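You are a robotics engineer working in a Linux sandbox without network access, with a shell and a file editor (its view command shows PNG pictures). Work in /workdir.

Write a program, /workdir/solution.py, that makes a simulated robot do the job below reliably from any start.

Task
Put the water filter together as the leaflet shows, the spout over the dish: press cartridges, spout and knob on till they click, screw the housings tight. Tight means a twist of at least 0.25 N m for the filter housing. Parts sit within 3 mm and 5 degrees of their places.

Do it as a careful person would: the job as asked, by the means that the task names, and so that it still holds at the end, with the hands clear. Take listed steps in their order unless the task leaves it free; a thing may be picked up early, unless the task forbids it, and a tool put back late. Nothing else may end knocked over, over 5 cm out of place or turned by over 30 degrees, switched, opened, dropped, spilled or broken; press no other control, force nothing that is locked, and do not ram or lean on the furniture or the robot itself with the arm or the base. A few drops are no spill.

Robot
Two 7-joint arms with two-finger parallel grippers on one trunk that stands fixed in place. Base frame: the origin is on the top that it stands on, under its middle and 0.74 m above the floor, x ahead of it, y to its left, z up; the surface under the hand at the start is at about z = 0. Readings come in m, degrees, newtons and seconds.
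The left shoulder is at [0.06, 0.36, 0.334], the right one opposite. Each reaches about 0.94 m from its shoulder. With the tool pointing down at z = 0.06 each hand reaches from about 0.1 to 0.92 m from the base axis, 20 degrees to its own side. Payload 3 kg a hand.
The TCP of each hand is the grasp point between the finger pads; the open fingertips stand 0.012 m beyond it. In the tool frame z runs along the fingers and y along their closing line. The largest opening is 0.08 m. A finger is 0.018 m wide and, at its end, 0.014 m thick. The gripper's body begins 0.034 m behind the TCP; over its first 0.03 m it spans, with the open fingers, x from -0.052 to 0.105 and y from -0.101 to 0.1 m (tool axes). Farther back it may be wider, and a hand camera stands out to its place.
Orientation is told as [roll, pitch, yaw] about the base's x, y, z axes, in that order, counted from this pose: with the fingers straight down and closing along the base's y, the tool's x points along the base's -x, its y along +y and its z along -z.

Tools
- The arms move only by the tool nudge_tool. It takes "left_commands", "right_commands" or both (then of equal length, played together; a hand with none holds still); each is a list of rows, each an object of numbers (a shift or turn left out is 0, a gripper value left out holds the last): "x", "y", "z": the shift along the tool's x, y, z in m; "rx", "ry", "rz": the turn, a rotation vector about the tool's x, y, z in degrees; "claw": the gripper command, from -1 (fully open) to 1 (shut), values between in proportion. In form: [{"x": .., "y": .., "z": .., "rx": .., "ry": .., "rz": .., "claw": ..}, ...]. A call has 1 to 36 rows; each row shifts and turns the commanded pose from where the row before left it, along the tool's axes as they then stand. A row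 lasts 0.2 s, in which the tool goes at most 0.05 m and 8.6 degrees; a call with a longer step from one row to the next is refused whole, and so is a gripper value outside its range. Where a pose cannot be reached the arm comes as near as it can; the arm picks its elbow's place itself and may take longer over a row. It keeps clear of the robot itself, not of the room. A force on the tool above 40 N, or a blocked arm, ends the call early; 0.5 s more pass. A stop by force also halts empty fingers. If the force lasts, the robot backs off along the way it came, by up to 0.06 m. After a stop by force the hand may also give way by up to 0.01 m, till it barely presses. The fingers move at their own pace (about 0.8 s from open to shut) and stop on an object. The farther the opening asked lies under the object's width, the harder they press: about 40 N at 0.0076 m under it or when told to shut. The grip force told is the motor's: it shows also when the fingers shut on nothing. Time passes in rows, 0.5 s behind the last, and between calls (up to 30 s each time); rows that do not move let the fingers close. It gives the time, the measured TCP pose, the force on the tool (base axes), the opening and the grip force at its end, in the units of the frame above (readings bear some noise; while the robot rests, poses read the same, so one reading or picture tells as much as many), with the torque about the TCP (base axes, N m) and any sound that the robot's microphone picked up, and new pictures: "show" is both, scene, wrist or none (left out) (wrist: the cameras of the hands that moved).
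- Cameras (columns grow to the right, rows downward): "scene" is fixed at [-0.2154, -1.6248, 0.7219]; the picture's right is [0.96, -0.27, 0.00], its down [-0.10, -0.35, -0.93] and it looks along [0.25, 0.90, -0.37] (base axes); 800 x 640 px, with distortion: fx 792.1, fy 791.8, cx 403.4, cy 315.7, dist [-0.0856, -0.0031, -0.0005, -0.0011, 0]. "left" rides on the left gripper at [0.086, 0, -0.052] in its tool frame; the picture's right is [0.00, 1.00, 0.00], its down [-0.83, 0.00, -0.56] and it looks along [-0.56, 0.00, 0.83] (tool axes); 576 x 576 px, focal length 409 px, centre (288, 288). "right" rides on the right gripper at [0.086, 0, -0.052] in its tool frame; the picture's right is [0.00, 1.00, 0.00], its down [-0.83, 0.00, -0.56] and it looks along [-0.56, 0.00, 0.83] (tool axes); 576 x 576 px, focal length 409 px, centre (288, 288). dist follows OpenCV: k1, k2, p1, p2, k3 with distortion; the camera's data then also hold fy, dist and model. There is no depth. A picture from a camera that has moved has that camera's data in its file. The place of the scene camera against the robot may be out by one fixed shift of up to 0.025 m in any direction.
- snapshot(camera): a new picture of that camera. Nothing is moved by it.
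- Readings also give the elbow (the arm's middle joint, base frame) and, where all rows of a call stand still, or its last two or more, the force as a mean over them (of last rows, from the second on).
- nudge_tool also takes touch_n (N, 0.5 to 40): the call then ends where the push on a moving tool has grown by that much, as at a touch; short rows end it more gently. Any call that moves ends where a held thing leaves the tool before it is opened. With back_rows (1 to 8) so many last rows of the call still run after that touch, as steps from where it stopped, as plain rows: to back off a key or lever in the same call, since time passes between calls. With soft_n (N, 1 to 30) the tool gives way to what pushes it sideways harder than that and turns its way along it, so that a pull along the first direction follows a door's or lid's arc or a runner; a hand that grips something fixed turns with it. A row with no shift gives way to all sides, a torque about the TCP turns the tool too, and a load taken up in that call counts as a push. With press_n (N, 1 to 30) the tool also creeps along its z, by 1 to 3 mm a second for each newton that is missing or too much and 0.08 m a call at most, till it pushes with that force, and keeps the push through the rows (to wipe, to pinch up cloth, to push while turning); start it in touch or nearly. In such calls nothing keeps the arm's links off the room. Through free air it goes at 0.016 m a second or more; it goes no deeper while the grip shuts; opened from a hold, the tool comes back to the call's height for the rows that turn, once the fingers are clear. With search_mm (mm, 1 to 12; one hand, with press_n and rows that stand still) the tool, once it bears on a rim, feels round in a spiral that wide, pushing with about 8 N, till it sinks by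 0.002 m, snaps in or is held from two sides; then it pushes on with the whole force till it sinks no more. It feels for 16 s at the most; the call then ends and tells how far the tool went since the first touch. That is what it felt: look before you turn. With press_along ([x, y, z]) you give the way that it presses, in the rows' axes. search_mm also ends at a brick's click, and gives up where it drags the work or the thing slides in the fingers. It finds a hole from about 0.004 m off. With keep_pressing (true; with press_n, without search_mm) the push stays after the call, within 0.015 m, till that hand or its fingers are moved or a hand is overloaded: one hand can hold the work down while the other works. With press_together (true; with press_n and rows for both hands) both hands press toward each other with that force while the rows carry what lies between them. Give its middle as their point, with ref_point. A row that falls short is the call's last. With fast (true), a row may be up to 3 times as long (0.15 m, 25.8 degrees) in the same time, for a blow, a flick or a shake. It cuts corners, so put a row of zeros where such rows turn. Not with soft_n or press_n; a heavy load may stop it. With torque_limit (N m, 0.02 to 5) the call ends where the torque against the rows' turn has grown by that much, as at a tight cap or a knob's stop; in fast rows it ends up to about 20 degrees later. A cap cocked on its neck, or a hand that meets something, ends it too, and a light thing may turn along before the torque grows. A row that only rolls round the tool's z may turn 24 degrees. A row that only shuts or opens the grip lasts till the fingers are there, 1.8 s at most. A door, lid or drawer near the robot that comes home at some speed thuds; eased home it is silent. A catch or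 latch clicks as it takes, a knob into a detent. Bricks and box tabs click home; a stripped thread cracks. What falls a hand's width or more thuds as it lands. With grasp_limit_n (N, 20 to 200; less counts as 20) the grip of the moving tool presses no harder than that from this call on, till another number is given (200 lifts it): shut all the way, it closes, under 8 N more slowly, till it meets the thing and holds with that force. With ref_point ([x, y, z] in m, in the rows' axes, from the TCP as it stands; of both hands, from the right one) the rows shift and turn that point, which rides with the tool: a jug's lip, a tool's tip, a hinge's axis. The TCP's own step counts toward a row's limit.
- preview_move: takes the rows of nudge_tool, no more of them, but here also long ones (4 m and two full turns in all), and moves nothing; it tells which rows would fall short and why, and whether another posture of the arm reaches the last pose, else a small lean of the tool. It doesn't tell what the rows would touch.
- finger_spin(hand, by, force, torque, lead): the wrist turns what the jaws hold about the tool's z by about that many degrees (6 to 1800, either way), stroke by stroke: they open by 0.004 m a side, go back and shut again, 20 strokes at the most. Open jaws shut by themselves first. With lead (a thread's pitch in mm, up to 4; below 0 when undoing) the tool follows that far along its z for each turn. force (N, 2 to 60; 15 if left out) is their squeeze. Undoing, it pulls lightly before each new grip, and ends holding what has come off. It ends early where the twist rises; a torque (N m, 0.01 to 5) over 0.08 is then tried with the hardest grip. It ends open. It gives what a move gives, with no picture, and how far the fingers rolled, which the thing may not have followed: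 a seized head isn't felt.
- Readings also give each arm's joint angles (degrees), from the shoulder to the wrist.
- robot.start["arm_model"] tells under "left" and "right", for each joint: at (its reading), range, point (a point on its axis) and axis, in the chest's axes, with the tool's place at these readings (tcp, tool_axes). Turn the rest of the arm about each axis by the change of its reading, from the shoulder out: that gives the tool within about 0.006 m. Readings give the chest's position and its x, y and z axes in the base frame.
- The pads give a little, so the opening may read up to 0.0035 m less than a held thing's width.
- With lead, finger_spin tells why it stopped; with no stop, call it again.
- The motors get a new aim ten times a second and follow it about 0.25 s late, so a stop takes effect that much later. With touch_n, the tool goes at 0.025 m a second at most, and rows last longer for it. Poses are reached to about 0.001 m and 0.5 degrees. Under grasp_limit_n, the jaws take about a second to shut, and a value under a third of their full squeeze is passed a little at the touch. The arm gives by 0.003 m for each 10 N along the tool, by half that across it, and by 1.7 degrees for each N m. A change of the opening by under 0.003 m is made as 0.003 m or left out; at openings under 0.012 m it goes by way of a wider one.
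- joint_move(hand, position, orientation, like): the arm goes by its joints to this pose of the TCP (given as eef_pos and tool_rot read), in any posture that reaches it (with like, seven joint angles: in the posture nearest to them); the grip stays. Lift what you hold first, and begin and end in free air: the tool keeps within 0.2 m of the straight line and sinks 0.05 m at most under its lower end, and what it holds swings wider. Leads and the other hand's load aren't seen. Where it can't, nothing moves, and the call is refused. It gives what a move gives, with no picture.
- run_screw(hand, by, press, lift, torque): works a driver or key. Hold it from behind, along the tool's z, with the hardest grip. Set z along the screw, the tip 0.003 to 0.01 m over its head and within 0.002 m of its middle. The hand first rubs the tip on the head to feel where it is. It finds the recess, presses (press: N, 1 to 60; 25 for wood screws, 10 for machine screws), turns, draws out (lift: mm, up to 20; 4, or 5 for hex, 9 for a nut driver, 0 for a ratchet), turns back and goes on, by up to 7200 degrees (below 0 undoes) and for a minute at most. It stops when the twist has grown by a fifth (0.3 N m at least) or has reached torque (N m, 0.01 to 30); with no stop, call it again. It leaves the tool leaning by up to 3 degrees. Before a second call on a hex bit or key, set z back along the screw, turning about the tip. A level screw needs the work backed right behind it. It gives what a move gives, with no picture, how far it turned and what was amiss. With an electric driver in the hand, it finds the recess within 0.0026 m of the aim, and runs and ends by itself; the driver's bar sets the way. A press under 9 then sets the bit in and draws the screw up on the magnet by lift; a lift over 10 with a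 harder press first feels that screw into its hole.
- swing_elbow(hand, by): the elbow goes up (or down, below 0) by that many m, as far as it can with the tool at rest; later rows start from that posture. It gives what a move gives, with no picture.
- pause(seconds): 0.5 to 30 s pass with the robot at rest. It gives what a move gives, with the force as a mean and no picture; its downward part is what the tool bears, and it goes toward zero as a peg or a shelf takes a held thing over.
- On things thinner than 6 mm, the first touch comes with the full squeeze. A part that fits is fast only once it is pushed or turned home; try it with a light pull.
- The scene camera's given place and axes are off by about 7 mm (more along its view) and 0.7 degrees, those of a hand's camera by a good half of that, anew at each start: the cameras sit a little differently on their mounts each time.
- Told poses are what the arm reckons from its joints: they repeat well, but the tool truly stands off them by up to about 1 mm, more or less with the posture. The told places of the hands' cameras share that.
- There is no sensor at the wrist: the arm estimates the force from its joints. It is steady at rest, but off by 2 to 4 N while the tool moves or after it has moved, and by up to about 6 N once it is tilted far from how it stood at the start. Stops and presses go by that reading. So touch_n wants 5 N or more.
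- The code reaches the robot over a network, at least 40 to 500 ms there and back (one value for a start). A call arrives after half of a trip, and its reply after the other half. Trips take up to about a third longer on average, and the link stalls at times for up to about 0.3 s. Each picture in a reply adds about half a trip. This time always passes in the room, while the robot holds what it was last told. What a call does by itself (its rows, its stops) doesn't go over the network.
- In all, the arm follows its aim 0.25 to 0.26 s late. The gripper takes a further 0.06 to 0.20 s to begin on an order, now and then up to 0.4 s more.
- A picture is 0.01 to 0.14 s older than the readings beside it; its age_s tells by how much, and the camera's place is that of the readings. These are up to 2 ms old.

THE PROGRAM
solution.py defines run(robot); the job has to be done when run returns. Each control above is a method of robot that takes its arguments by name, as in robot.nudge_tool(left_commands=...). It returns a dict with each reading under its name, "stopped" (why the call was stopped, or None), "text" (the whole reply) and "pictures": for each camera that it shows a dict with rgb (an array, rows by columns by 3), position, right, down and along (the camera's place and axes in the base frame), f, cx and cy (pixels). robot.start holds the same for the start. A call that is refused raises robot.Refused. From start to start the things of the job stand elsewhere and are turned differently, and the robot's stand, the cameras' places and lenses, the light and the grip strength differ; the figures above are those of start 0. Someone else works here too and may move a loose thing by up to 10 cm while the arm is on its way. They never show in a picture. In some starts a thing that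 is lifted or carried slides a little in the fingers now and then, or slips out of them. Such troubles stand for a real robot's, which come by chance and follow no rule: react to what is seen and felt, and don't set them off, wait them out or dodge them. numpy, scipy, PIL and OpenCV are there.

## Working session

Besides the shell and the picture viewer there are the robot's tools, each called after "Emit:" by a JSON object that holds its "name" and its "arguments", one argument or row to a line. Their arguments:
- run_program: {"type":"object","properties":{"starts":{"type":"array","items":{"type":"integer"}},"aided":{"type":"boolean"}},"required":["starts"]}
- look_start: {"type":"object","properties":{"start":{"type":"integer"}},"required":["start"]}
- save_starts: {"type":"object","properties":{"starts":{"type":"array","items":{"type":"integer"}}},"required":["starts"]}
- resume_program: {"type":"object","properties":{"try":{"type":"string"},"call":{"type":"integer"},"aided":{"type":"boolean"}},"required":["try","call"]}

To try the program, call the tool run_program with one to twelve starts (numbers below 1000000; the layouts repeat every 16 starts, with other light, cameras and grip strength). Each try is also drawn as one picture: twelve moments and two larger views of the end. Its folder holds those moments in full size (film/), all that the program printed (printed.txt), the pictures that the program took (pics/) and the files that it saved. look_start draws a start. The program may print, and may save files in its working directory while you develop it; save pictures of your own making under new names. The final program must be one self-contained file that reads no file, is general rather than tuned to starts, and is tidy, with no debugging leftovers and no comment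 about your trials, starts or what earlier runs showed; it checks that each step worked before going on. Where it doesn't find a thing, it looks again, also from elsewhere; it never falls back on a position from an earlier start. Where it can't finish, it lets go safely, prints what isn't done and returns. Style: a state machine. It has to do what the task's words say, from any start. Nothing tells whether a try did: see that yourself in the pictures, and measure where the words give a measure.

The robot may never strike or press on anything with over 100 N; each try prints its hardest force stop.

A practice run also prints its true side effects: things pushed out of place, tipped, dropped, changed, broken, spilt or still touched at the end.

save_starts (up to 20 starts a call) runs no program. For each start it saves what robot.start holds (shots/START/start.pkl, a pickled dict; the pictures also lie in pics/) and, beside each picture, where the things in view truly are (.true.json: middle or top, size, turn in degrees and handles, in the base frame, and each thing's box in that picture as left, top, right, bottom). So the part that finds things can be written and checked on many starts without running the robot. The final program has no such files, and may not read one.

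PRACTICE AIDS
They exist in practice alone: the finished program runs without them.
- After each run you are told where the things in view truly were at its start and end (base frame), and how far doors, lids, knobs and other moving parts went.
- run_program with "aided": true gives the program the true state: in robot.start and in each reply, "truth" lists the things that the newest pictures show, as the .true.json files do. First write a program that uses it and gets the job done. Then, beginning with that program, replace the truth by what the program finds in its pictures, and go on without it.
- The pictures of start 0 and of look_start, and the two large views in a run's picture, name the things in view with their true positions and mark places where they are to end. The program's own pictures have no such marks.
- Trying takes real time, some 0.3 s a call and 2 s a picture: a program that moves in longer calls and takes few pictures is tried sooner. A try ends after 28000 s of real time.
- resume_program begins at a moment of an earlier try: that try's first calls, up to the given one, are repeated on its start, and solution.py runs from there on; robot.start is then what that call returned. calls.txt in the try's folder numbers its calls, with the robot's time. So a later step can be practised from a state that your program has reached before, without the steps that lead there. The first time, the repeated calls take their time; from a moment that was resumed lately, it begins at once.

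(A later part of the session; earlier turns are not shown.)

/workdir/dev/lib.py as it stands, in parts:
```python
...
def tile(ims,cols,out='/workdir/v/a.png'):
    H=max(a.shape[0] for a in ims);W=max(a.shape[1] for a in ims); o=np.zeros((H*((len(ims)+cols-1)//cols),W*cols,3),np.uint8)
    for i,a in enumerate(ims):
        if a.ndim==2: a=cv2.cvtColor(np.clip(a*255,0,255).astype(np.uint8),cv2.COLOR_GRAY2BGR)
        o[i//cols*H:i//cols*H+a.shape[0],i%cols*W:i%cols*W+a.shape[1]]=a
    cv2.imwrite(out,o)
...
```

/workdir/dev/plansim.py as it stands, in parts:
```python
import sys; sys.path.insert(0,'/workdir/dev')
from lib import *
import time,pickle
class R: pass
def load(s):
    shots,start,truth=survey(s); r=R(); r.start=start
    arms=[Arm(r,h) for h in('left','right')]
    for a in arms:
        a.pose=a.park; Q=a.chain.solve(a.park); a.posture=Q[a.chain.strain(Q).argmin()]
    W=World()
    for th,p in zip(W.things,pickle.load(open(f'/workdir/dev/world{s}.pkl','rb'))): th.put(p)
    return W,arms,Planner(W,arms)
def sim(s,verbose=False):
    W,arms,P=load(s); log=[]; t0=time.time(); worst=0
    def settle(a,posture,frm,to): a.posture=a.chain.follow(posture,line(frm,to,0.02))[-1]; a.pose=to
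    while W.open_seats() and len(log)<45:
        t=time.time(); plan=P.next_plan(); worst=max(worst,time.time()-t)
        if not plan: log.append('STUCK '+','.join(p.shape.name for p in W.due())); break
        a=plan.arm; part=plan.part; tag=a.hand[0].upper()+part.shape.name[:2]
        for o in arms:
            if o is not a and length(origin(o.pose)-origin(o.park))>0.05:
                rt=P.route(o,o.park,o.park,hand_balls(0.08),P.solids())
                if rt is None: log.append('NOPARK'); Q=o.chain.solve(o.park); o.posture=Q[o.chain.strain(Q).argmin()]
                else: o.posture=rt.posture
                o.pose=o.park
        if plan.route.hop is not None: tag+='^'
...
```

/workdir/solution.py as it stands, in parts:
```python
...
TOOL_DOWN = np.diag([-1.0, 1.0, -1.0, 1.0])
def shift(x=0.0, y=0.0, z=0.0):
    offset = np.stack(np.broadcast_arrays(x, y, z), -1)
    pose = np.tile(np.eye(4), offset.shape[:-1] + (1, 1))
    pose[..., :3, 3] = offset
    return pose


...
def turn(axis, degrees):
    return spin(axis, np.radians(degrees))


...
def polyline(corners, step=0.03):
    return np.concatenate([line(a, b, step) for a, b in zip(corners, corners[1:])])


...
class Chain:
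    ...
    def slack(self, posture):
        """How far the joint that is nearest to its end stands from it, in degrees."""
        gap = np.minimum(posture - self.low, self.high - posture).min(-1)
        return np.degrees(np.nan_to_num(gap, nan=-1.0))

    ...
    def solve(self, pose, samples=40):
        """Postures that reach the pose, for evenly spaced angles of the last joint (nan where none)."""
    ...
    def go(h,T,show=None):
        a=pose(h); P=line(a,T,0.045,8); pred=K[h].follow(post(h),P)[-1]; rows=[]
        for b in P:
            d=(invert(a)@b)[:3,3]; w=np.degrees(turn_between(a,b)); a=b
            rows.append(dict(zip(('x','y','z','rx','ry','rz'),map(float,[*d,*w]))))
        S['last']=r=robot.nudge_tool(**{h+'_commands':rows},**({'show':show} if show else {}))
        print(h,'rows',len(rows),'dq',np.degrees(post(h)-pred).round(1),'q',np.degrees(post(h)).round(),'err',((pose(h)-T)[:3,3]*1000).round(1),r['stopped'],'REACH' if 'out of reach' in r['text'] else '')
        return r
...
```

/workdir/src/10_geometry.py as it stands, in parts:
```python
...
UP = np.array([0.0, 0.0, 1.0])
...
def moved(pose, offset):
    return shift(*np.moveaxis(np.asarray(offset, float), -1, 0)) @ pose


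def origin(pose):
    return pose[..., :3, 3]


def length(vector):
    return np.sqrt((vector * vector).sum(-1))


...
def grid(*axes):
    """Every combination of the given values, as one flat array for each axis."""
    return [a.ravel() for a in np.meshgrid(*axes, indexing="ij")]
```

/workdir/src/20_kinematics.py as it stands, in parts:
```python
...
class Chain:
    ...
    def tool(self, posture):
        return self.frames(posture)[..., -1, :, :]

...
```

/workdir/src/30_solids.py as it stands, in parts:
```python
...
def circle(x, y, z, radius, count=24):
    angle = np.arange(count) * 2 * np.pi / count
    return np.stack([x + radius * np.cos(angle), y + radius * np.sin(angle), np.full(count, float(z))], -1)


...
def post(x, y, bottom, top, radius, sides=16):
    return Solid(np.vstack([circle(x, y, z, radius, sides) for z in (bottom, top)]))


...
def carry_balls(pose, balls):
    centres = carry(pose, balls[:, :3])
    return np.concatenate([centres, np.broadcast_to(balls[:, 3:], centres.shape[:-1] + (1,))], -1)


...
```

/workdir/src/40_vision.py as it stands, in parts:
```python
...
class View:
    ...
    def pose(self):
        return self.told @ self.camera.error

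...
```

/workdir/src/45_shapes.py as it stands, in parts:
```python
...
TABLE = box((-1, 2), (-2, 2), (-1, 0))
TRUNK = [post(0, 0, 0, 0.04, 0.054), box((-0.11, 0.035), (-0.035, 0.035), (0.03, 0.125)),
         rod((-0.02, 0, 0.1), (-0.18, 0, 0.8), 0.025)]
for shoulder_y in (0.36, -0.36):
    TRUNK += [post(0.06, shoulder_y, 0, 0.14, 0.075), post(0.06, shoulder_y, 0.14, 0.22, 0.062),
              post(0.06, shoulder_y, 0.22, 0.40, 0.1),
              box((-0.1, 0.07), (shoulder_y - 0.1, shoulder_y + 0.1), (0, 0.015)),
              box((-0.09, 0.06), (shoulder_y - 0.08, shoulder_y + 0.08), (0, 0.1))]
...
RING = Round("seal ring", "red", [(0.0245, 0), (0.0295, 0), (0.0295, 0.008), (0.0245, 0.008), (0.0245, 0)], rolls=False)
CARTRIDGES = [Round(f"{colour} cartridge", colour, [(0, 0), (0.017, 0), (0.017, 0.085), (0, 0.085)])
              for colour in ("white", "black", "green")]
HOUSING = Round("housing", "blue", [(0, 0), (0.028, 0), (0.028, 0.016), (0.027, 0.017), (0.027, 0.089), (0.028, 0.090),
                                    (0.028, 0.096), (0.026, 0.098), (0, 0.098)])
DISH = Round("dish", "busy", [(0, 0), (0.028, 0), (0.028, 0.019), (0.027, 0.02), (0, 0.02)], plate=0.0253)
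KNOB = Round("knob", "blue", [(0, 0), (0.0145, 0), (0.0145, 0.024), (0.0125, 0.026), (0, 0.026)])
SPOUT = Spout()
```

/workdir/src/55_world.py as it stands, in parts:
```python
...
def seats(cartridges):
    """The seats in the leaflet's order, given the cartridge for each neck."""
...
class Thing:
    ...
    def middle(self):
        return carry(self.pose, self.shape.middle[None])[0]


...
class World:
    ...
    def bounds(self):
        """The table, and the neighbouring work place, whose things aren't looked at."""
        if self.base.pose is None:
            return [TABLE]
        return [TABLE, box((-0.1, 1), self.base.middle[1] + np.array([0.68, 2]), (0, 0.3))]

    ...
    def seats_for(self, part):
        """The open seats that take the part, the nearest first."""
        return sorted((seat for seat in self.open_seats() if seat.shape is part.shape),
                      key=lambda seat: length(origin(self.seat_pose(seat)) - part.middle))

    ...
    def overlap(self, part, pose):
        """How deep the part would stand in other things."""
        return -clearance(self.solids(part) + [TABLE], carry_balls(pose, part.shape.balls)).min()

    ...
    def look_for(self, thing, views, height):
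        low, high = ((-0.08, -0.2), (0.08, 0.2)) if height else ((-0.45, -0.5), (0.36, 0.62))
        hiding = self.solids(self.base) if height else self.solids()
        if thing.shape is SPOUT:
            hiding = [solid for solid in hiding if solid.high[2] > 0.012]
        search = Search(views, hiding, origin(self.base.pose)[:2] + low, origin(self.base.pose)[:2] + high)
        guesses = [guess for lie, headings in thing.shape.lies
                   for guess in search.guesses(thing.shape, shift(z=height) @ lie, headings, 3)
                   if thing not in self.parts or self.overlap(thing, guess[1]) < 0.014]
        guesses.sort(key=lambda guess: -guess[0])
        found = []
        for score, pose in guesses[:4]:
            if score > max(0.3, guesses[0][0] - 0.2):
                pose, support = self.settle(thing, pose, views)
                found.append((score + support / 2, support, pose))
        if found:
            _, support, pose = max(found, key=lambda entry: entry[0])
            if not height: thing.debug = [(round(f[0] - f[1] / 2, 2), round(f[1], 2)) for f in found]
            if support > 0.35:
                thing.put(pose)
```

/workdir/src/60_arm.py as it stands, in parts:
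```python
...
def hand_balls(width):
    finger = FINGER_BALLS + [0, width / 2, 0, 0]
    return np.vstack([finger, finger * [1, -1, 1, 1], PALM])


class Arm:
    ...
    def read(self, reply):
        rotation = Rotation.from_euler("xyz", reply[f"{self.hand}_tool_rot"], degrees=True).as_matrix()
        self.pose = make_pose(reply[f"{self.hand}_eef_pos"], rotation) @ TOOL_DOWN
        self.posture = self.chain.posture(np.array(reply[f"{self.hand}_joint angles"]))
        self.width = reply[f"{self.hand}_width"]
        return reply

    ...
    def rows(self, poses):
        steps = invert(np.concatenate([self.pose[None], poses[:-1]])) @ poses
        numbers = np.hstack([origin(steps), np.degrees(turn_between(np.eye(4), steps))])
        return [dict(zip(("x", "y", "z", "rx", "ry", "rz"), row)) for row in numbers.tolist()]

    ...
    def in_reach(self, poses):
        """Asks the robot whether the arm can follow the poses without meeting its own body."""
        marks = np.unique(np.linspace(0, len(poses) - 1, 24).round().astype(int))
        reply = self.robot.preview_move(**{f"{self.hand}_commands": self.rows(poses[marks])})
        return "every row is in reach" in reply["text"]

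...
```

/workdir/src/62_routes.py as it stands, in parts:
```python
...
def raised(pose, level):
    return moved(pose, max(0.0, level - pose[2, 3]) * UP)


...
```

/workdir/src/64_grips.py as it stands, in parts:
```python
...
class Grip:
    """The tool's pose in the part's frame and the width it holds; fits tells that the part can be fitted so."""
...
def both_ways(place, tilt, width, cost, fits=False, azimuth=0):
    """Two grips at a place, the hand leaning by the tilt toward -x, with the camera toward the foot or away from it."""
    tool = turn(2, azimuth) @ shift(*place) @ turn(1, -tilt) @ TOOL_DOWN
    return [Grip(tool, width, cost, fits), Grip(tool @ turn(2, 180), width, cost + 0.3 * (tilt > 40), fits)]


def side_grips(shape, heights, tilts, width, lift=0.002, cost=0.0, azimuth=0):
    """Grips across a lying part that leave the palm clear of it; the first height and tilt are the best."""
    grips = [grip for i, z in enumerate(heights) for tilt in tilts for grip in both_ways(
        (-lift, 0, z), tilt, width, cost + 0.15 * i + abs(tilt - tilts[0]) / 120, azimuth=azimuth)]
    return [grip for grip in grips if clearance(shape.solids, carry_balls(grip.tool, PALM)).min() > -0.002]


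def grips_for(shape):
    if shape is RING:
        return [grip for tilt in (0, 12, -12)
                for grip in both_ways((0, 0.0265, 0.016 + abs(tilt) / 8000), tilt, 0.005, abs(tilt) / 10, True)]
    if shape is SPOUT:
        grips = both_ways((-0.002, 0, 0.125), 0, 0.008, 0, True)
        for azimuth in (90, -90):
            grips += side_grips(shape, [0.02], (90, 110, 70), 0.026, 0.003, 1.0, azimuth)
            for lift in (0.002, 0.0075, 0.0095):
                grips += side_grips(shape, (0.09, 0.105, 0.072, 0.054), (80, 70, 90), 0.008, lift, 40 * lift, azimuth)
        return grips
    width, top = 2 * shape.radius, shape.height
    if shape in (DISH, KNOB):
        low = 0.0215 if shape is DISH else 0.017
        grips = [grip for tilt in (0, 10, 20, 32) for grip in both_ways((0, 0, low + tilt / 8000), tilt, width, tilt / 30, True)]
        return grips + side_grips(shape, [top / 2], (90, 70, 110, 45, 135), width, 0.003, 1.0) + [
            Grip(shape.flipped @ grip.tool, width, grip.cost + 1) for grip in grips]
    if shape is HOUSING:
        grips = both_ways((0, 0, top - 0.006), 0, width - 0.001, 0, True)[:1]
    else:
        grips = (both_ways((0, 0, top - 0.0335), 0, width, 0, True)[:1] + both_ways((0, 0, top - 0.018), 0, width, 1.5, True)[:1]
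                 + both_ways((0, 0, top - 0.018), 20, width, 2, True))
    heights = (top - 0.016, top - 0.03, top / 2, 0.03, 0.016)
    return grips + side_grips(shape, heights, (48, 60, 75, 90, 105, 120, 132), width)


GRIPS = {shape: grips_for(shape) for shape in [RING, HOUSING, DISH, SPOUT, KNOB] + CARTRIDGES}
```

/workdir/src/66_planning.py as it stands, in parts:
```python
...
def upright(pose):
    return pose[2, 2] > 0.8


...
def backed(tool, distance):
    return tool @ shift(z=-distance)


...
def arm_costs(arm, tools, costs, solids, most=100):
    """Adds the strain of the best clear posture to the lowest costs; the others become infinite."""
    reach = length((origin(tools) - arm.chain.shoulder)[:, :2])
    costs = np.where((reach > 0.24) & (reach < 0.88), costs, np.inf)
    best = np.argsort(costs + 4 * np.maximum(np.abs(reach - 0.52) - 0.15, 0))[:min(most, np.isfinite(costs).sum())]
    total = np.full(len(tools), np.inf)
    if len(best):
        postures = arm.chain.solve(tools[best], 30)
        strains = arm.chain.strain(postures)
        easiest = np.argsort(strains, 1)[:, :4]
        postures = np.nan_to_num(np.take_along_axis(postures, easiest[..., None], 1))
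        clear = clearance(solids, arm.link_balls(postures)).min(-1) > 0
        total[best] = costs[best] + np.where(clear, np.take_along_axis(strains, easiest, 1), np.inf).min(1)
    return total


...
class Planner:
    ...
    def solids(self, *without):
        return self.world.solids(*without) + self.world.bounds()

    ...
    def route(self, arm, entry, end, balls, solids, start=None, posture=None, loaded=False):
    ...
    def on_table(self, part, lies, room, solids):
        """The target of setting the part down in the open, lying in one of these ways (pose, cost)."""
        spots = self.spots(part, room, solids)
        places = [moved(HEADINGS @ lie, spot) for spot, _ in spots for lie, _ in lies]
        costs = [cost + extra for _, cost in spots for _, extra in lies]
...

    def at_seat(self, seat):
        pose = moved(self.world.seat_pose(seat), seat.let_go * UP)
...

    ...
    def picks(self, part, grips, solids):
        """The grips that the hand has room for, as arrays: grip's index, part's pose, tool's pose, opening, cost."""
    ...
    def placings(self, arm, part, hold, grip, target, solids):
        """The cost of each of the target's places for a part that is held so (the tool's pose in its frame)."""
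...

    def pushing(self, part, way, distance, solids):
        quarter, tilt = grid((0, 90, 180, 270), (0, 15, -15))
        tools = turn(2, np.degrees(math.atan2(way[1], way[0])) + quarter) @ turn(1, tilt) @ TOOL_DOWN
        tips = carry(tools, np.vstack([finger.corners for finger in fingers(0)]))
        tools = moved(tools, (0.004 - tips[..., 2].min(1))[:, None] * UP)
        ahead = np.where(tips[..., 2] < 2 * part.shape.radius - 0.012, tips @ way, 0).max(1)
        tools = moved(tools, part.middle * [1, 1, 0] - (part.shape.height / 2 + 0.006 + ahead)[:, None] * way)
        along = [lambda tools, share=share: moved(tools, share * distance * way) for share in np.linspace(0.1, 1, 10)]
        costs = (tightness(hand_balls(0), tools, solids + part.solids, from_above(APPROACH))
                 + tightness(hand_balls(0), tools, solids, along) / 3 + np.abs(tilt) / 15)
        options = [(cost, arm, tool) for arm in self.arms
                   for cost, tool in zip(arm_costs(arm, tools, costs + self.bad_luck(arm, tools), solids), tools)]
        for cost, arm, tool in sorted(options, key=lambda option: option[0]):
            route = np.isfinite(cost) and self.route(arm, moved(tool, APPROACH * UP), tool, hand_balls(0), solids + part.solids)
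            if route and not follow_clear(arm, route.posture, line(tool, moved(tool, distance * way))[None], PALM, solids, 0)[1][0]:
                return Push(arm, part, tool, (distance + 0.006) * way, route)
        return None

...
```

```bash
cd /workdir && python3 - <<'E'
p='dev/plansim.py'; s=open(p).read()
s=s.replace("if not plan: log.append('STUCK '+','.join(p.shape.name for p in W.due())); break","if not plan: log.append('STUCK '+','.join(p.shape.name for p in W.due())); dump(s,W,arms); break")
s=s.replace("def sim(","""def dump(s,W,arms):
    pickle.dump(([(t.pose,None if t.seat is None else W.seats.index(t.seat),t.set_aside) for t in W.things],[(a.pose,a.posture) for a in arms]),open(f'/tmp/stuck{s}.pkl','wb'))
def stuck(s):
    W,arms,P=load(s); T,A=pickle.load(open(f'/tmp/stuck{s}.pkl','rb'))
    for t,(p,k,n) in zip(W.things,T): t.put(p); t.seat=None if k is None else W.seats[k]; t.set_aside=n
    for a,(p,q) in zip(arms,A): a.pose,a.posture=p,q
    return W,arms,P
def top(W,extra=(),sc=700):
    im=np.full((int(0.9*sc),int(1.3*sc),3),255,np.uint8)
    px=lambda P: np.round(np.stack([(0.65-P[:,1])*sc,(0.8-P[:,0])*sc],-1)).astype(np.int32)
    for s in TRUNK: cv2.polylines(im,[cv2.convexHull(px(s.corners))],True,(150,150,150),1)
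    col={'red':(0,0,255),'green':(0,160,0),'blue':(255,0,0),'white':(0,160,200),'black':(0,0,0),'busy':(128,0,128),'wood':(0,100,150)}
    for t in W.things:
        for s in t.solids: cv2.polylines(im,[cv2.convexHull(px(s.corners))],True,col[t.shape.cue],1,cv2.LINE_AA)
        if t in W.parts and t.pose is not None: cv2.circle(im,tuple(px(origin(t.pose)[None])[0]),2,(0,0,255),-1)
    for B in extra:
        for b,q in zip(B,px(B)): cv2.circle(im,tuple(q),max(1,int(b[3]*sc)),(0,140,255),1,cv2.LINE_AA)
    return im
def sim(""")
open(p,'w').write(s)
open('dev/why.py','w').write('''import sys; sys.path.insert(0,'/workdir/dev')
from plansim import *
def why(P,part,target,without=()):
    sol=P.solids(part,*without); grips=[g for g in GRIPS[part.shape] if g.fits or not target.seat]
    pk=P.picks(part,grips,sol)
    if not pk: print('  no picks'); return
    for a in P.arms:
        c=arm_costs(a,pk[2],pk[4],sol,250); out=[]
        for i in sorted(set(pk[0][np.isfinite(c)])):
            g=grips[i]; pl=P.placings(a,part,g.tool,g,target,sol); cc=np.where(pk[0]==i,c,np.inf); k=cc.argmin()
            rt=P.route(a,moved(pk[2][k],APPROACH*UP),pk[2][k],hand_balls(pk[3][k]),sol+part.solids) if np.isfinite(pl).any() else 0
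            out.append('%.0f/%d f%.1f p%.1f %s'%(g.tool[2,3]*1000,round(math.degrees(math.acos(-g.tool[2,2]))),cc[k],pl.min(),'' if rt==0 else 'R' if rt else 'noR'))
        print('  ',a.hand,len(pk[0]),' | '.join(out[:10]))
if __name__=='__main__':
    ims=[]
    for s in sys.argv[1:]:
        W,arms,P=stuck(int(s)+16); ims.append(top(W,sc=600))
        for part in W.due():
            print(s,part.shape.name,part.middle.round(3),part.pose[:3,2].round(2),'overlap %.4f'%W.overlap(part,part.pose))
            T=P.at_seat(W.seats_for(part)[0]) if upright(part.pose) else P.on_table(part,[(UPRIGHT,0)],0.065,P.solids(part))
            why(P,part,T)
    tile(ims,2)
''')
E
(OMP_NUM_THREADS=1 python3 dev/plansim.py 0 2 3 5 6 9 > /tmp/a.txt 2>&1 & OMP_NUM_THREADS=1 python3 dev/plansim.py 8 10 11 13 > /tmp/b.txt 2>&1; wait);  OMP_NUM_THREADS=1 python3 dev/why.py 0 9 3 6 5 10
```

```text
0 seal ring [ 0.191 -0.501  0.004] [0. 0. 1.] overlap -0.0000
   left 99 
   right 99 
9 seal ring [ 0.499 -0.079  0.004] [0. 0. 1.] overlap 0.0080
  no picks
3 housing [0.217 0.307 0.028] [-0.48 -0.88 -0.  ] overlap -0.0000
   left 23 
   right 23 49/105 f2.2 pinf  | 49/105 f2.4 pinf  | 30/90 f2.2 pinf  | 30/90 f2.4 pinf  | 30/105 f2.3 pinf  | 30/105 f2.4 pinf  | 16/75 f2.3 pinf  | 16/75 f2.5 pinf  | 16/90 f2.3 pinf  | 16/90 f2.5 pinf 
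6 spout [ 0.522 -0.15   0.008] [ 0.36  0.93 -0.06] overlap 0.0017
  no picks
5 green cartridge [0.191 0.316 0.017] [-0.57 -0.82 -0.  ] overlap 0.0000
  no picks
10 white cartridge [0.201 0.349 0.017] [-0.29 -0.96 -0.  ] overlap 0.0000
   left 1 
   right 1 
```

View /workdir/v/a.png

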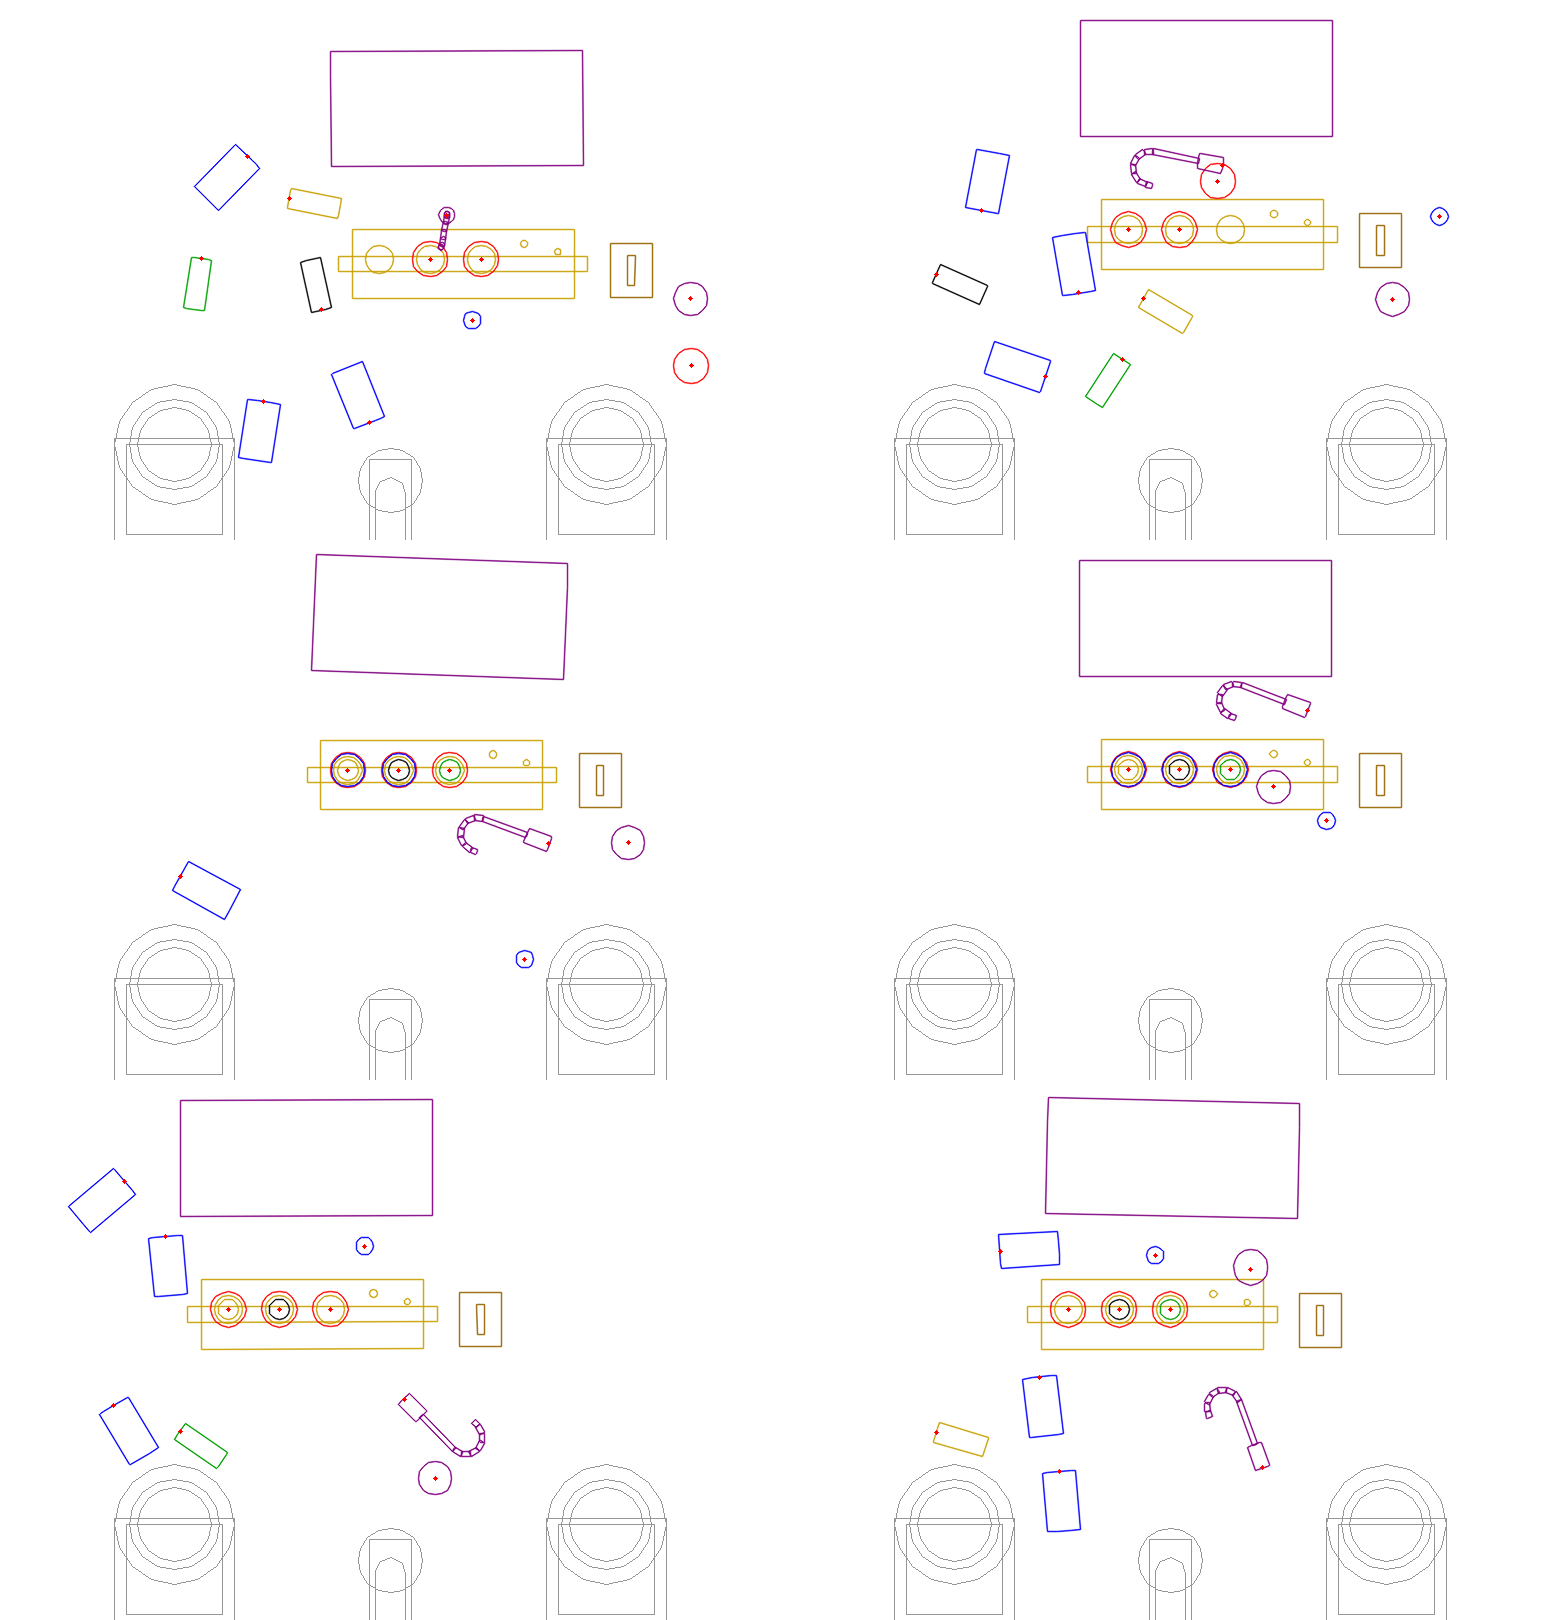

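```bash
cd /workdir && cat > dev/exp.sh <<'E'
#!/bin/bash
# builds solution.py from the library (up to the planner) and an experiment file
cd /workdir; cat $(ls src/*.py | grep -v 'src/[789]') $1 > solution.py
E
chmod +x dev/exp.sh; cat > dev/e_reach.py <<'E'
def run(robot):
    L,R=Arm(robot,'left'),Arm(robot,'right')
    for a in (L,R): a.go(raised(a.pose,0.46))
    R.go(R.park)
    def limit(a,make,lo,hi):
        def ok(r):
            T=make(r); P=polyline([a.pose,moved(make(0.38),0.12*UP),make(0.38),T]); return a.in_reach(P)
        if not ok(hi): return None
        for _ in range(5):
            m=(lo+hi)/2
            if ok(m): hi=m
            else: lo=m
        T=make(lo); P=polyline([a.pose,moved(make(0.38),0.12*UP),make(0.38),T]); marks=np.unique(np.linspace(0,len(P)-1,24).round().astype(int))
        t=robot.preview_move(**{a.hand+'_commands':a.rows(P[marks])})['text']
        return '%.3f%s'%(hi,'B' if 'body' in t else 'J')
    L.go(shift(0.45,0.36,0.3)@TOOL_DOWN)
    for yaw in (0,90):
        print('near yaw',yaw,[(t,limit(L,lambda r: shift(0.06+r,0.36,0.02)@turn(1,t)@turn(2,yaw)@TOOL_DOWN,0.04,0.36)) for t in (0,15,30,45,60)])
    L.go(raised(L.pose,0.46)); L.go(L.park); R.go(shift(0.4,-0.2,0.46)@TOOL_DOWN); R.go(shift(0.35,0.05,0.3)@turn(2,60)@TOOL_DOWN)
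    for q1 in (None,125):
        if q1:
            Q=L.chain.solve(L.park,200); Q=Q[L.chain.slack(Q)>5]; q=Q[np.abs(np.degrees(Q[:,0])-q1).argmin()]; print('want',np.degrees(q).round())
            try: L.hop(L.park,q)
            except Exception as e: print(e)
        print('left q',np.degrees(L.posture).round())
        for rel in (0,90):
            def lim(ang):
                def ok(r):
                    T=shift(0.06+r*math.cos(math.radians(ang)),0.36+r*math.sin(math.radians(ang)),0.03)@turn(2,(ang+180-rel)%180)@TOOL_DOWN
                    return R.in_reach(polyline([R.pose,moved(T,[0.12*math.cos(math.radians(ang-20)),0.12*math.sin(math.radians(ang-20)),0.05]),T]))
                lo,hi=0.08,0.3
                if not ok(hi): return None
                for _ in range(5):
                    m=(lo+hi)/2
                    if ok(m): hi=m
                    else: lo=m
                return round(hi,3)
            print(' palm','tang' if rel==0 else 'radial',[(a,lim(a)) for a in (-10,-30,-50,-70)])
E
dev/exp.sh dev/e_reach.py
```

```text
(no output)
```

Emit:
{"name": "run_program", "arguments": {
  "starts": [3],
  "aided": true
}}

```text
start 3: the program ran to its end; ended at 106 s after 175 calls; force stops 0; side effects: none; picture: runs/018_start3/film.png
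truly, at the start (base frame, m): seal ring middle [0.505, -0.182, 0.004], turned 110.0 degrees; seal ring middle [0.128, 0.105, 0.004], turned -111.0 degrees; seal ring middle [0.181, -0.097, 0.004], turned -127.0 degrees; drip dish middle [0.297, -0.396, 0.01], turned -145.0 degrees; sediment cartridge middle [0.161, -0.001, 0.017], turned -155.0 degrees; filter housing middle [0.34, 0.287, 0.028], turned 91.0 degrees; carbon cartridge middle [0.299, 0.125, 0.017], turned -32.0 degrees; filter housing middle [0.439, 0.203, 0.028], turned -131.0 degrees; mineral cartridge middle [0.31, -0.03, 0.017], turned -127.0 degrees; filter housing middle [0.217, 0.304, 0.028], turned 61.0 degrees; spout middle [0.301, -0.184, 0.009], turned 98.0 degrees; tap knob middle [0.103, -0.225, 0.013], turned -44.0 degrees; leaflet middle [0.674, -0.083, 0.133], turned -91.0 degrees; spout rest middle [0.4, -0.35, 0.014], turned -90.0 degrees
truly, at the end (base frame, m): seal ring middle [0.505, -0.182, 0.004], turned 110.0 degrees; seal ring middle [0.128, 0.105, 0.004], turned -111.0 degrees; seal ring middle [0.181, -0.097, 0.004], turned -127.0 degrees; drip dish middle [0.297, -0.396, 0.01], turned -145.0 degrees; sediment cartridge middle [0.161, -0.001, 0.017], turned -155.0 degrees; filter housing middle [0.34, 0.287, 0.028], turned 91.0 degrees; carbon cartridge middle [0.299, 0.125, 0.017], turned -32.0 degrees; filter housing middle [0.439, 0.203, 0.028], turned -131.0 degrees; mineral cartridge middle [0.31, -0.03, 0.017], turned -127.0 degrees; filter housing middle [0.217, 0.304, 0.028], turned 61.0 degrees; spout middle [0.301, -0.184, 0.009], turned 98.0 degrees; tap knob middle [0.103, -0.225, 0.013], turned -44.0 degrees; leaflet middle [0.674, -0.083, 0.133], turned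 -91.0 degrees
near yaw 0 [(0, '0.210J'), (15, '0.190B'), (30, '0.170J'), (45, '0.140B'), (60, '0.110B')]
near yaw 90 [(0, '0.200B'), (15, '0.190B'), (30, '0.170J'), (45, '0.150B'), (60, '0.140B')]
left q [  21.  -34.   32. -127.   17.   97.   -4.]
 palm tang [(-10, 0.156), (-30, 0.156), (-50, 0.163), (-70, 0.169)]
 palm radial [(-10, 0.211), (-30, 0.211), (-50, 0.211), (-70, 0.211)]
want [ 124.  -43.  -44. -126.  -29.   91.   39.]
left q [ 118.  -40.  -41. -126.  -25.   93.   36.]
 palm tang [(-10, 0.163), (-30, 0.156), (-50, 0.156), (-70, 0.156)]
 palm radial [(-10, 0.211), (-30, 0.211), (-50, 0.211), (-70, 0.211)]
```

```bash
cd /workdir && python3 - <<'E'
p='src/45_shapes.py'; s=open(p).read()
s=s.replace('''         rod((-0.02, 0, 0.1), (-0.18, 0, 0.8), 0.025)]
for shoulder_y in (0.36, -0.36):
''','''         rod((-0.02, 0, 0.1), (-0.18, 0, 0.8), 0.025)]
SHOULDER_ROOM = []
for shoulder_y in (0.36, -0.36):
    SHOULDER_ROOM += [post(0.06, shoulder_y, 0.05, 0.40, 0.106), rod((0.06, shoulder_y, 0.32), (0.1, shoulder_y * 0.65, 0.32), 0.075)]
''')
open(p,'w').write(s)
p='src/55_world.py'; s=open(p).read()
s=s.replace('''        """The table, and the neighbouring work place, whose things aren't looked at."""
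        if self.base.pose is None:
            return [TABLE]
        return [TABLE, box(''','''        """The table, the room round the shoulders and the neighbouring work place, whose things aren't looked at."""
        if self.base.pose is None:
            return [TABLE, *SHOULDER_ROOM]
        return [TABLE, *SHOULDER_ROOM, box(''')
s=s.replace("            if not height: thing.debug = [(round(f[0] - f[1] / 2, 2), round(f[1], 2)) for f in found]\n","")
open(p,'w').write(s)
p='src/64_grips.py'; s=open(p).read()
old=s[s.index('def grips_for'):s.index('    width, top = 2')]
new='''def ring_grips():
    """Across the ring's wall, the fingertips just clear of the table."""
    tips = {tilt: 0.012 * math.cos(math.radians(tilt)) + 0.009 * math.sin(math.radians(abs(tilt))) for tilt in (0, 12, -12, 25, -25, 40, -40)}
    return [grip for tilt, tip in tips.items() for grip in both_ways(
        (-0.006 * math.sin(math.radians(tilt)), 0.0265, tip + (0.003 if abs(tilt) < 20 else 0.0015)), tilt, 0.005, abs(tilt) / 10, abs(tilt) < 20)]


def spout_grips():
    """From the top when it stands; across the collar, the tube or the hook when it lies on either side."""
    grips = both_ways((-0.002, 0, 0.125), 0, 0.008, 0, True)
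    for azimuth in (90, -90):
        grips += side_grips(SPOUT, [0.02], (90, 110, 70), 0.026, 0.003, 1.0, azimuth)
        for lift in (0.002, 0.0075, 0.0105):
            grips += side_grips(SPOUT, (0.09, 0.105, 0.072, 0.054), (80, 70, 90), 0.008, lift, 40 * lift, azimuth)
            for bend in (30, 60, 90, 120, 150):
                round_the_hook = shift(-0.028, 0, 0.118) @ turn(1, -bend) @ shift(0.028)
                grips += [Grip(round_the_hook @ grip.tool, grip.width, grip.cost + 1.5 + bend / 100)
                          for grip in both_ways((-lift, 0, 0), 90, 0.008, 40 * lift, azimuth=azimuth)]
    return grips


def grips_for(shape):
'''
s=s.replace(old,new)
s=s.replace('GRIPS = {shape: grips_for(shape) for shape in [RING, HOUSING, DISH, SPOUT, KNOB] + CARTRIDGES}','GRIPS = {RING: ring_grips(), SPOUT: spout_grips(), **{shape: cylinder_grips(shape) for shape in [HOUSING, DISH, KNOB] + CARTRIDGES}}')
s=s.replace('def grips_for(shape):','def cylinder_grips(shape):')
open(p,'w').write(s)
p='src/66_planning.py'; s=open(p).read()
s=s.replace('''    reach = length((origin(tools) - arm.chain.shoulder)[:, :2])
    costs = np.where((reach > 0.24) & (reach < 0.88), costs, np.inf)
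    best = np.argsort(costs + 4 * np.maximum(np.abs(reach - 0.52) - 0.15, 0))''','''    reach = length(origin(backed(tools, 0.207)) - arm.chain.shoulder)
    costs = np.where((reach > 0.18) & (reach < 0.8), costs, np.inf)
    best = np.argsort(costs + 4 * np.maximum(np.abs(reach - 0.52) - 0.15, 0))''')
old=s[s.index('    def pushing('):s.index('        along = [lambda tools, share')]
new='''    def pushing(self, part, way, distance, solids):
        """The best way to push the part so far, the fingertips near the middle of its rear end."""
        lean, azimuth, quarter = grid((0, 15, 30, 45, 60), np.arange(0, 360, 45), (0, 90, 180, 270))
        tools = turn(2, np.degrees(math.atan2(way[1], way[0])) + azimuth) @ turn(1, lean) @ turn(2, quarter - azimuth) @ TOOL_DOWN
        tools = moved(tools, part.middle - origin(backed(tools, -0.008)))[(lean > 0) | (azimuth == 0)]
        balls = carry_balls(tools, hand_balls(0))
        ahead = (balls[..., :3] - part.middle) @ way
        off_axis = balls[..., :3] - part.middle - ahead[..., None] * way
        hollow = part.shape is HOUSING and part.pose[:3, 2] @ way > 0
        meets = np.abs(length(off_axis) - part.shape.radius * hollow) < balls[..., 3] / 2 + (0.003 if hollow else part.shape.radius)
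        ahead = np.where(meets, ahead + balls[..., 3], -1)
        first = ahead > ahead.max(1, keepdims=True) - 0.001
        off_centre = length((off_axis * first[..., None]).sum(1) / first.sum(1)[:, None] * [1, 1, 0.3])
        tools = moved(tools, -(part.shape.height / 2 + 0.006 + np.maximum(ahead.max(1), 0))[:, None] * way)
'''
s=s.replace(old,new)
s=s.replace("+ np.abs(tilt) / 15)","+ 150 * off_centre + 3 * (1 + tools[:, 2, 2]))")
s=s.replace("for cost, arm, tool in sorted(options, key=lambda option: option[0]):\n            route = np.isfinite","for cost, arm, tool in sorted(options, key=lambda option: option[0])[:14]:\n            route = np.isfinite")
open(p,'w').write(s)
E
cat > dev/ps.sh <<'E'
#!/bin/bash
cd /workdir; export OMP_NUM_THREADS=1
echo "$@" | tr ' ' '\n' | xargs -P2 -n1 python3 dev/plansim.py 2>&1 | sort -n
E
chmod +x dev/ps.sh; dev/ps.sh 0 2 3 5 6 8 9 10 11 13
```

```text
0 14s/3 9 Lse>aside Lse>aside Lse>aside Lse>aside Lse>aside Lse>aside Lse>aside Lse>aside STUCK seal ring,seal ring,seal ring
2 15s/2 13 Rse>aside Rse>aside Rse>aside Rse>aside Rse>aside Rse>aside Rse>aside Rse>aside Rse>aside Rse>aside Rse>aside Rse>aside STUCK seal ring,seal ring,seal ring
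3 12s/1 13 Rse>aside Lse>aside Lse^~>aside Rse>aside Lse~>aside Rse>aside Rse>aside Lse>aside Lse>aside Lse>aside Lse>aside Lse>aside STUCK seal ring,seal ring,seal ring
5 16s/2 13 Rse>aside Rse>aside Rse>aside Rse>aside Rse>aside Rse>aside Rse>aside Rse>aside Rse>aside Rse>aside Rse>aside Rse>aside STUCK seal ring,seal ring,seal ring
6 11s/1 13 Rse>aside Rse>aside Lse>aside Rse>aside Rse>aside Rse>aside Rse>aside Lse>aside Rse>aside Rse>aside Lse>aside Lse>aside STUCK seal ring,seal ring,seal ring
8 14s/1 13 Rse>aside Lse>aside Lse>aside Lse>aside Lse>aside Lse>aside Lse>aside Lse>aside Lse>aside Rse>aside Rse>aside Rse>aside STUCK seal ring,seal ring,seal ring
9 16s/2 14 Rsp>aside Lse>aside Lse>aside Lse>aside Lse>aside Lse>aside Lse>aside Lse>aside Lse>aside Lse>aside Lse>aside Lse>aside Lse>aside STUCK seal ring,seal ring,seal ring
10 13s/1 13 Lse>aside Lse^>aside Lse^>aside Lse>aside Lse>aside Lse>aside Lse>aside Lse>aside Lse>aside Lse>aside Lse>aside Lse>aside STUCK seal ring,seal ring,seal ring
11 13s/1 13 Rse>aside Rse>aside Lse>aside Rse>aside Rse>aside Rse~>aside Rse>aside Rse>aside Rse>aside Lse>aside Lse>aside Lse>aside STUCK seal ring,seal ring,seal ring
13 14s/1 13 Rse>aside Lse>aside Lse>aside Rse>aside Rse>aside Rse>aside Rse>aside Rse>aside Rse>aside Lse>aside Lse>aside Lse>aside STUCK seal ring,seal ring,seal ring
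```

```bash
cd /workdir && python3 - <<'E'
p='src/64_grips.py'; s=open(p).read()
old=s[s.index('def ring_grips'):s.index('def spout_grips')]
new='''def ring_grips():
    """Across the ring's wall, the fingertips just clear of the table."""
    return [grip for tilt, z in ((0, 0.016), (12, 0.0175), (25, 0.0165), (40, 0.0168)) for side in ((1, -1) if tilt else (1,))
            for grip in both_ways((0, 0.0265, z), side * tilt, 0.005, tilt / 10, tilt < 20)]


'''
s=s.replace(old,new)
open(p,'w').write(s)
E
dev/ps.sh 0 2 3 5 6 8 9 10 11 13
```

```text
0 4s/3 3 Lse! Lse! STUCK seal ring
2 16s/4 9 Rse! Rse! Rse! Lbl>push211 Lbl| Lbl! Lwh| Lwh! STUCK green cartridge
3 15s/1 21 Rse! Rse! Rse! Rho>push51 Lgr| Lgr! Lbl| Lbl! Lwh| Lwh! Lho| Lho! Lho| Rho! Rho^>aside Rho| Rho^! Rdi! Rsp^~| Lsp! STUCK knob
5 30s/6 11 Lse! Lse! Rse! Lbl| Lbl! Rwh^~>aside Lho>aside Rwh| Rgr>push51 Lwh! STUCK green cartridge
6 16s/3 21 Lse! Lse! Lse! Rsp>aside Lgr| Lgr! Lbl~| Rbl! Rho>aside Rwh| Rwh! Rho| Rho! Rho| Rho! Rho| Rho! Rdi! Rsp| Rsp! Lkn^!
8 31s/17 19 Rse! Rse! Rse! Rbl>aside Rwh>push291 Rbl| Lbl! Rgr| Rgr^! Rwh>aside Rwh| Rwh! Rho| Rho! Lho| Lho! Lho| Lho! STUCK dish
9 14s/2 22 Lse! Lse^! Rsp>aside Rse! Lwh| Lwh! Rbl| Rbl! Rgr| Lgr! Lho| Lho! Lho>aside Lho| Lho! Lho>aside Rho| Rho! Rdi! Rsp| Rsp! Rkn!
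10 22s/5 9 Rse! Rse! Lse! Rbl| Lbl! Lgr>aside Lgr| Lgr! STUCK white cartridge
11 38s/12 23 Lse! Lse! Lse! Lkn>aside Lgr>aside Lho>aside Lwh>push131 Lgr! Lbl| Lbl! Lwh>aside Lwh| Lwh! Rho| Rho! Lho| Lho! Lho| Lho! Ldi^! Lsp| Lsp! Lkn!
13 15s/3 21 Rse! Rse! Rse! Lwh| Lwh! Lbl>aside Lbl| Lbl! Lgr>aside Lgr| Lgr! Lho| Rho! Rho| Rho! Lho| Lho! Ldi! Rsp| Lsp! Lkn!
```

```bash
cd /workdir && OMP_NUM_THREADS=1 python3 dev/why.py 0 2 3 5 8 10
```

```text
0 seal ring [ 0.191 -0.501  0.004] [0. 0. 1.] overlap -0.0000
   left 73 
   right 73 16/0 f1.4 p0.9 noR | 16/0 f1.5 p0.8 noR | 18/12 f2.4 p0.8 noR | 18/12 f2.5 p0.7 noR | 18/12 f2.8 p0.7 noR | 18/12 f2.5 p0.7 noR
2 green cartridge [0.498 0.04  0.017] [0.37 0.93 0.  ] overlap 0.0000
  no picks
3 knob [ 0.102 -0.224  0.013] [ 0. -0.  1.] overlap -0.0000
   left 2 20/20 f1.3 p0.8 noR
   right 2 20/20 f2.8 p0.7 noR
5 green cartridge [0.216 0.353 0.017] [-0.57 -0.82 -0.  ] overlap 0.0000
   left 3 16/120 f3.9 pinf  | 16/120 f4.3 pinf  | 16/132 f2.7 pinf 
   right 3 
8 dish [ 0.106 -0.247  0.013] [-0.17  0.03  0.98] overlap 0.0000
  no picks
10 white cartridge [0.201 0.349 0.017] [-0.29 -0.96 -0.  ] overlap 0.0000
  no picks
```

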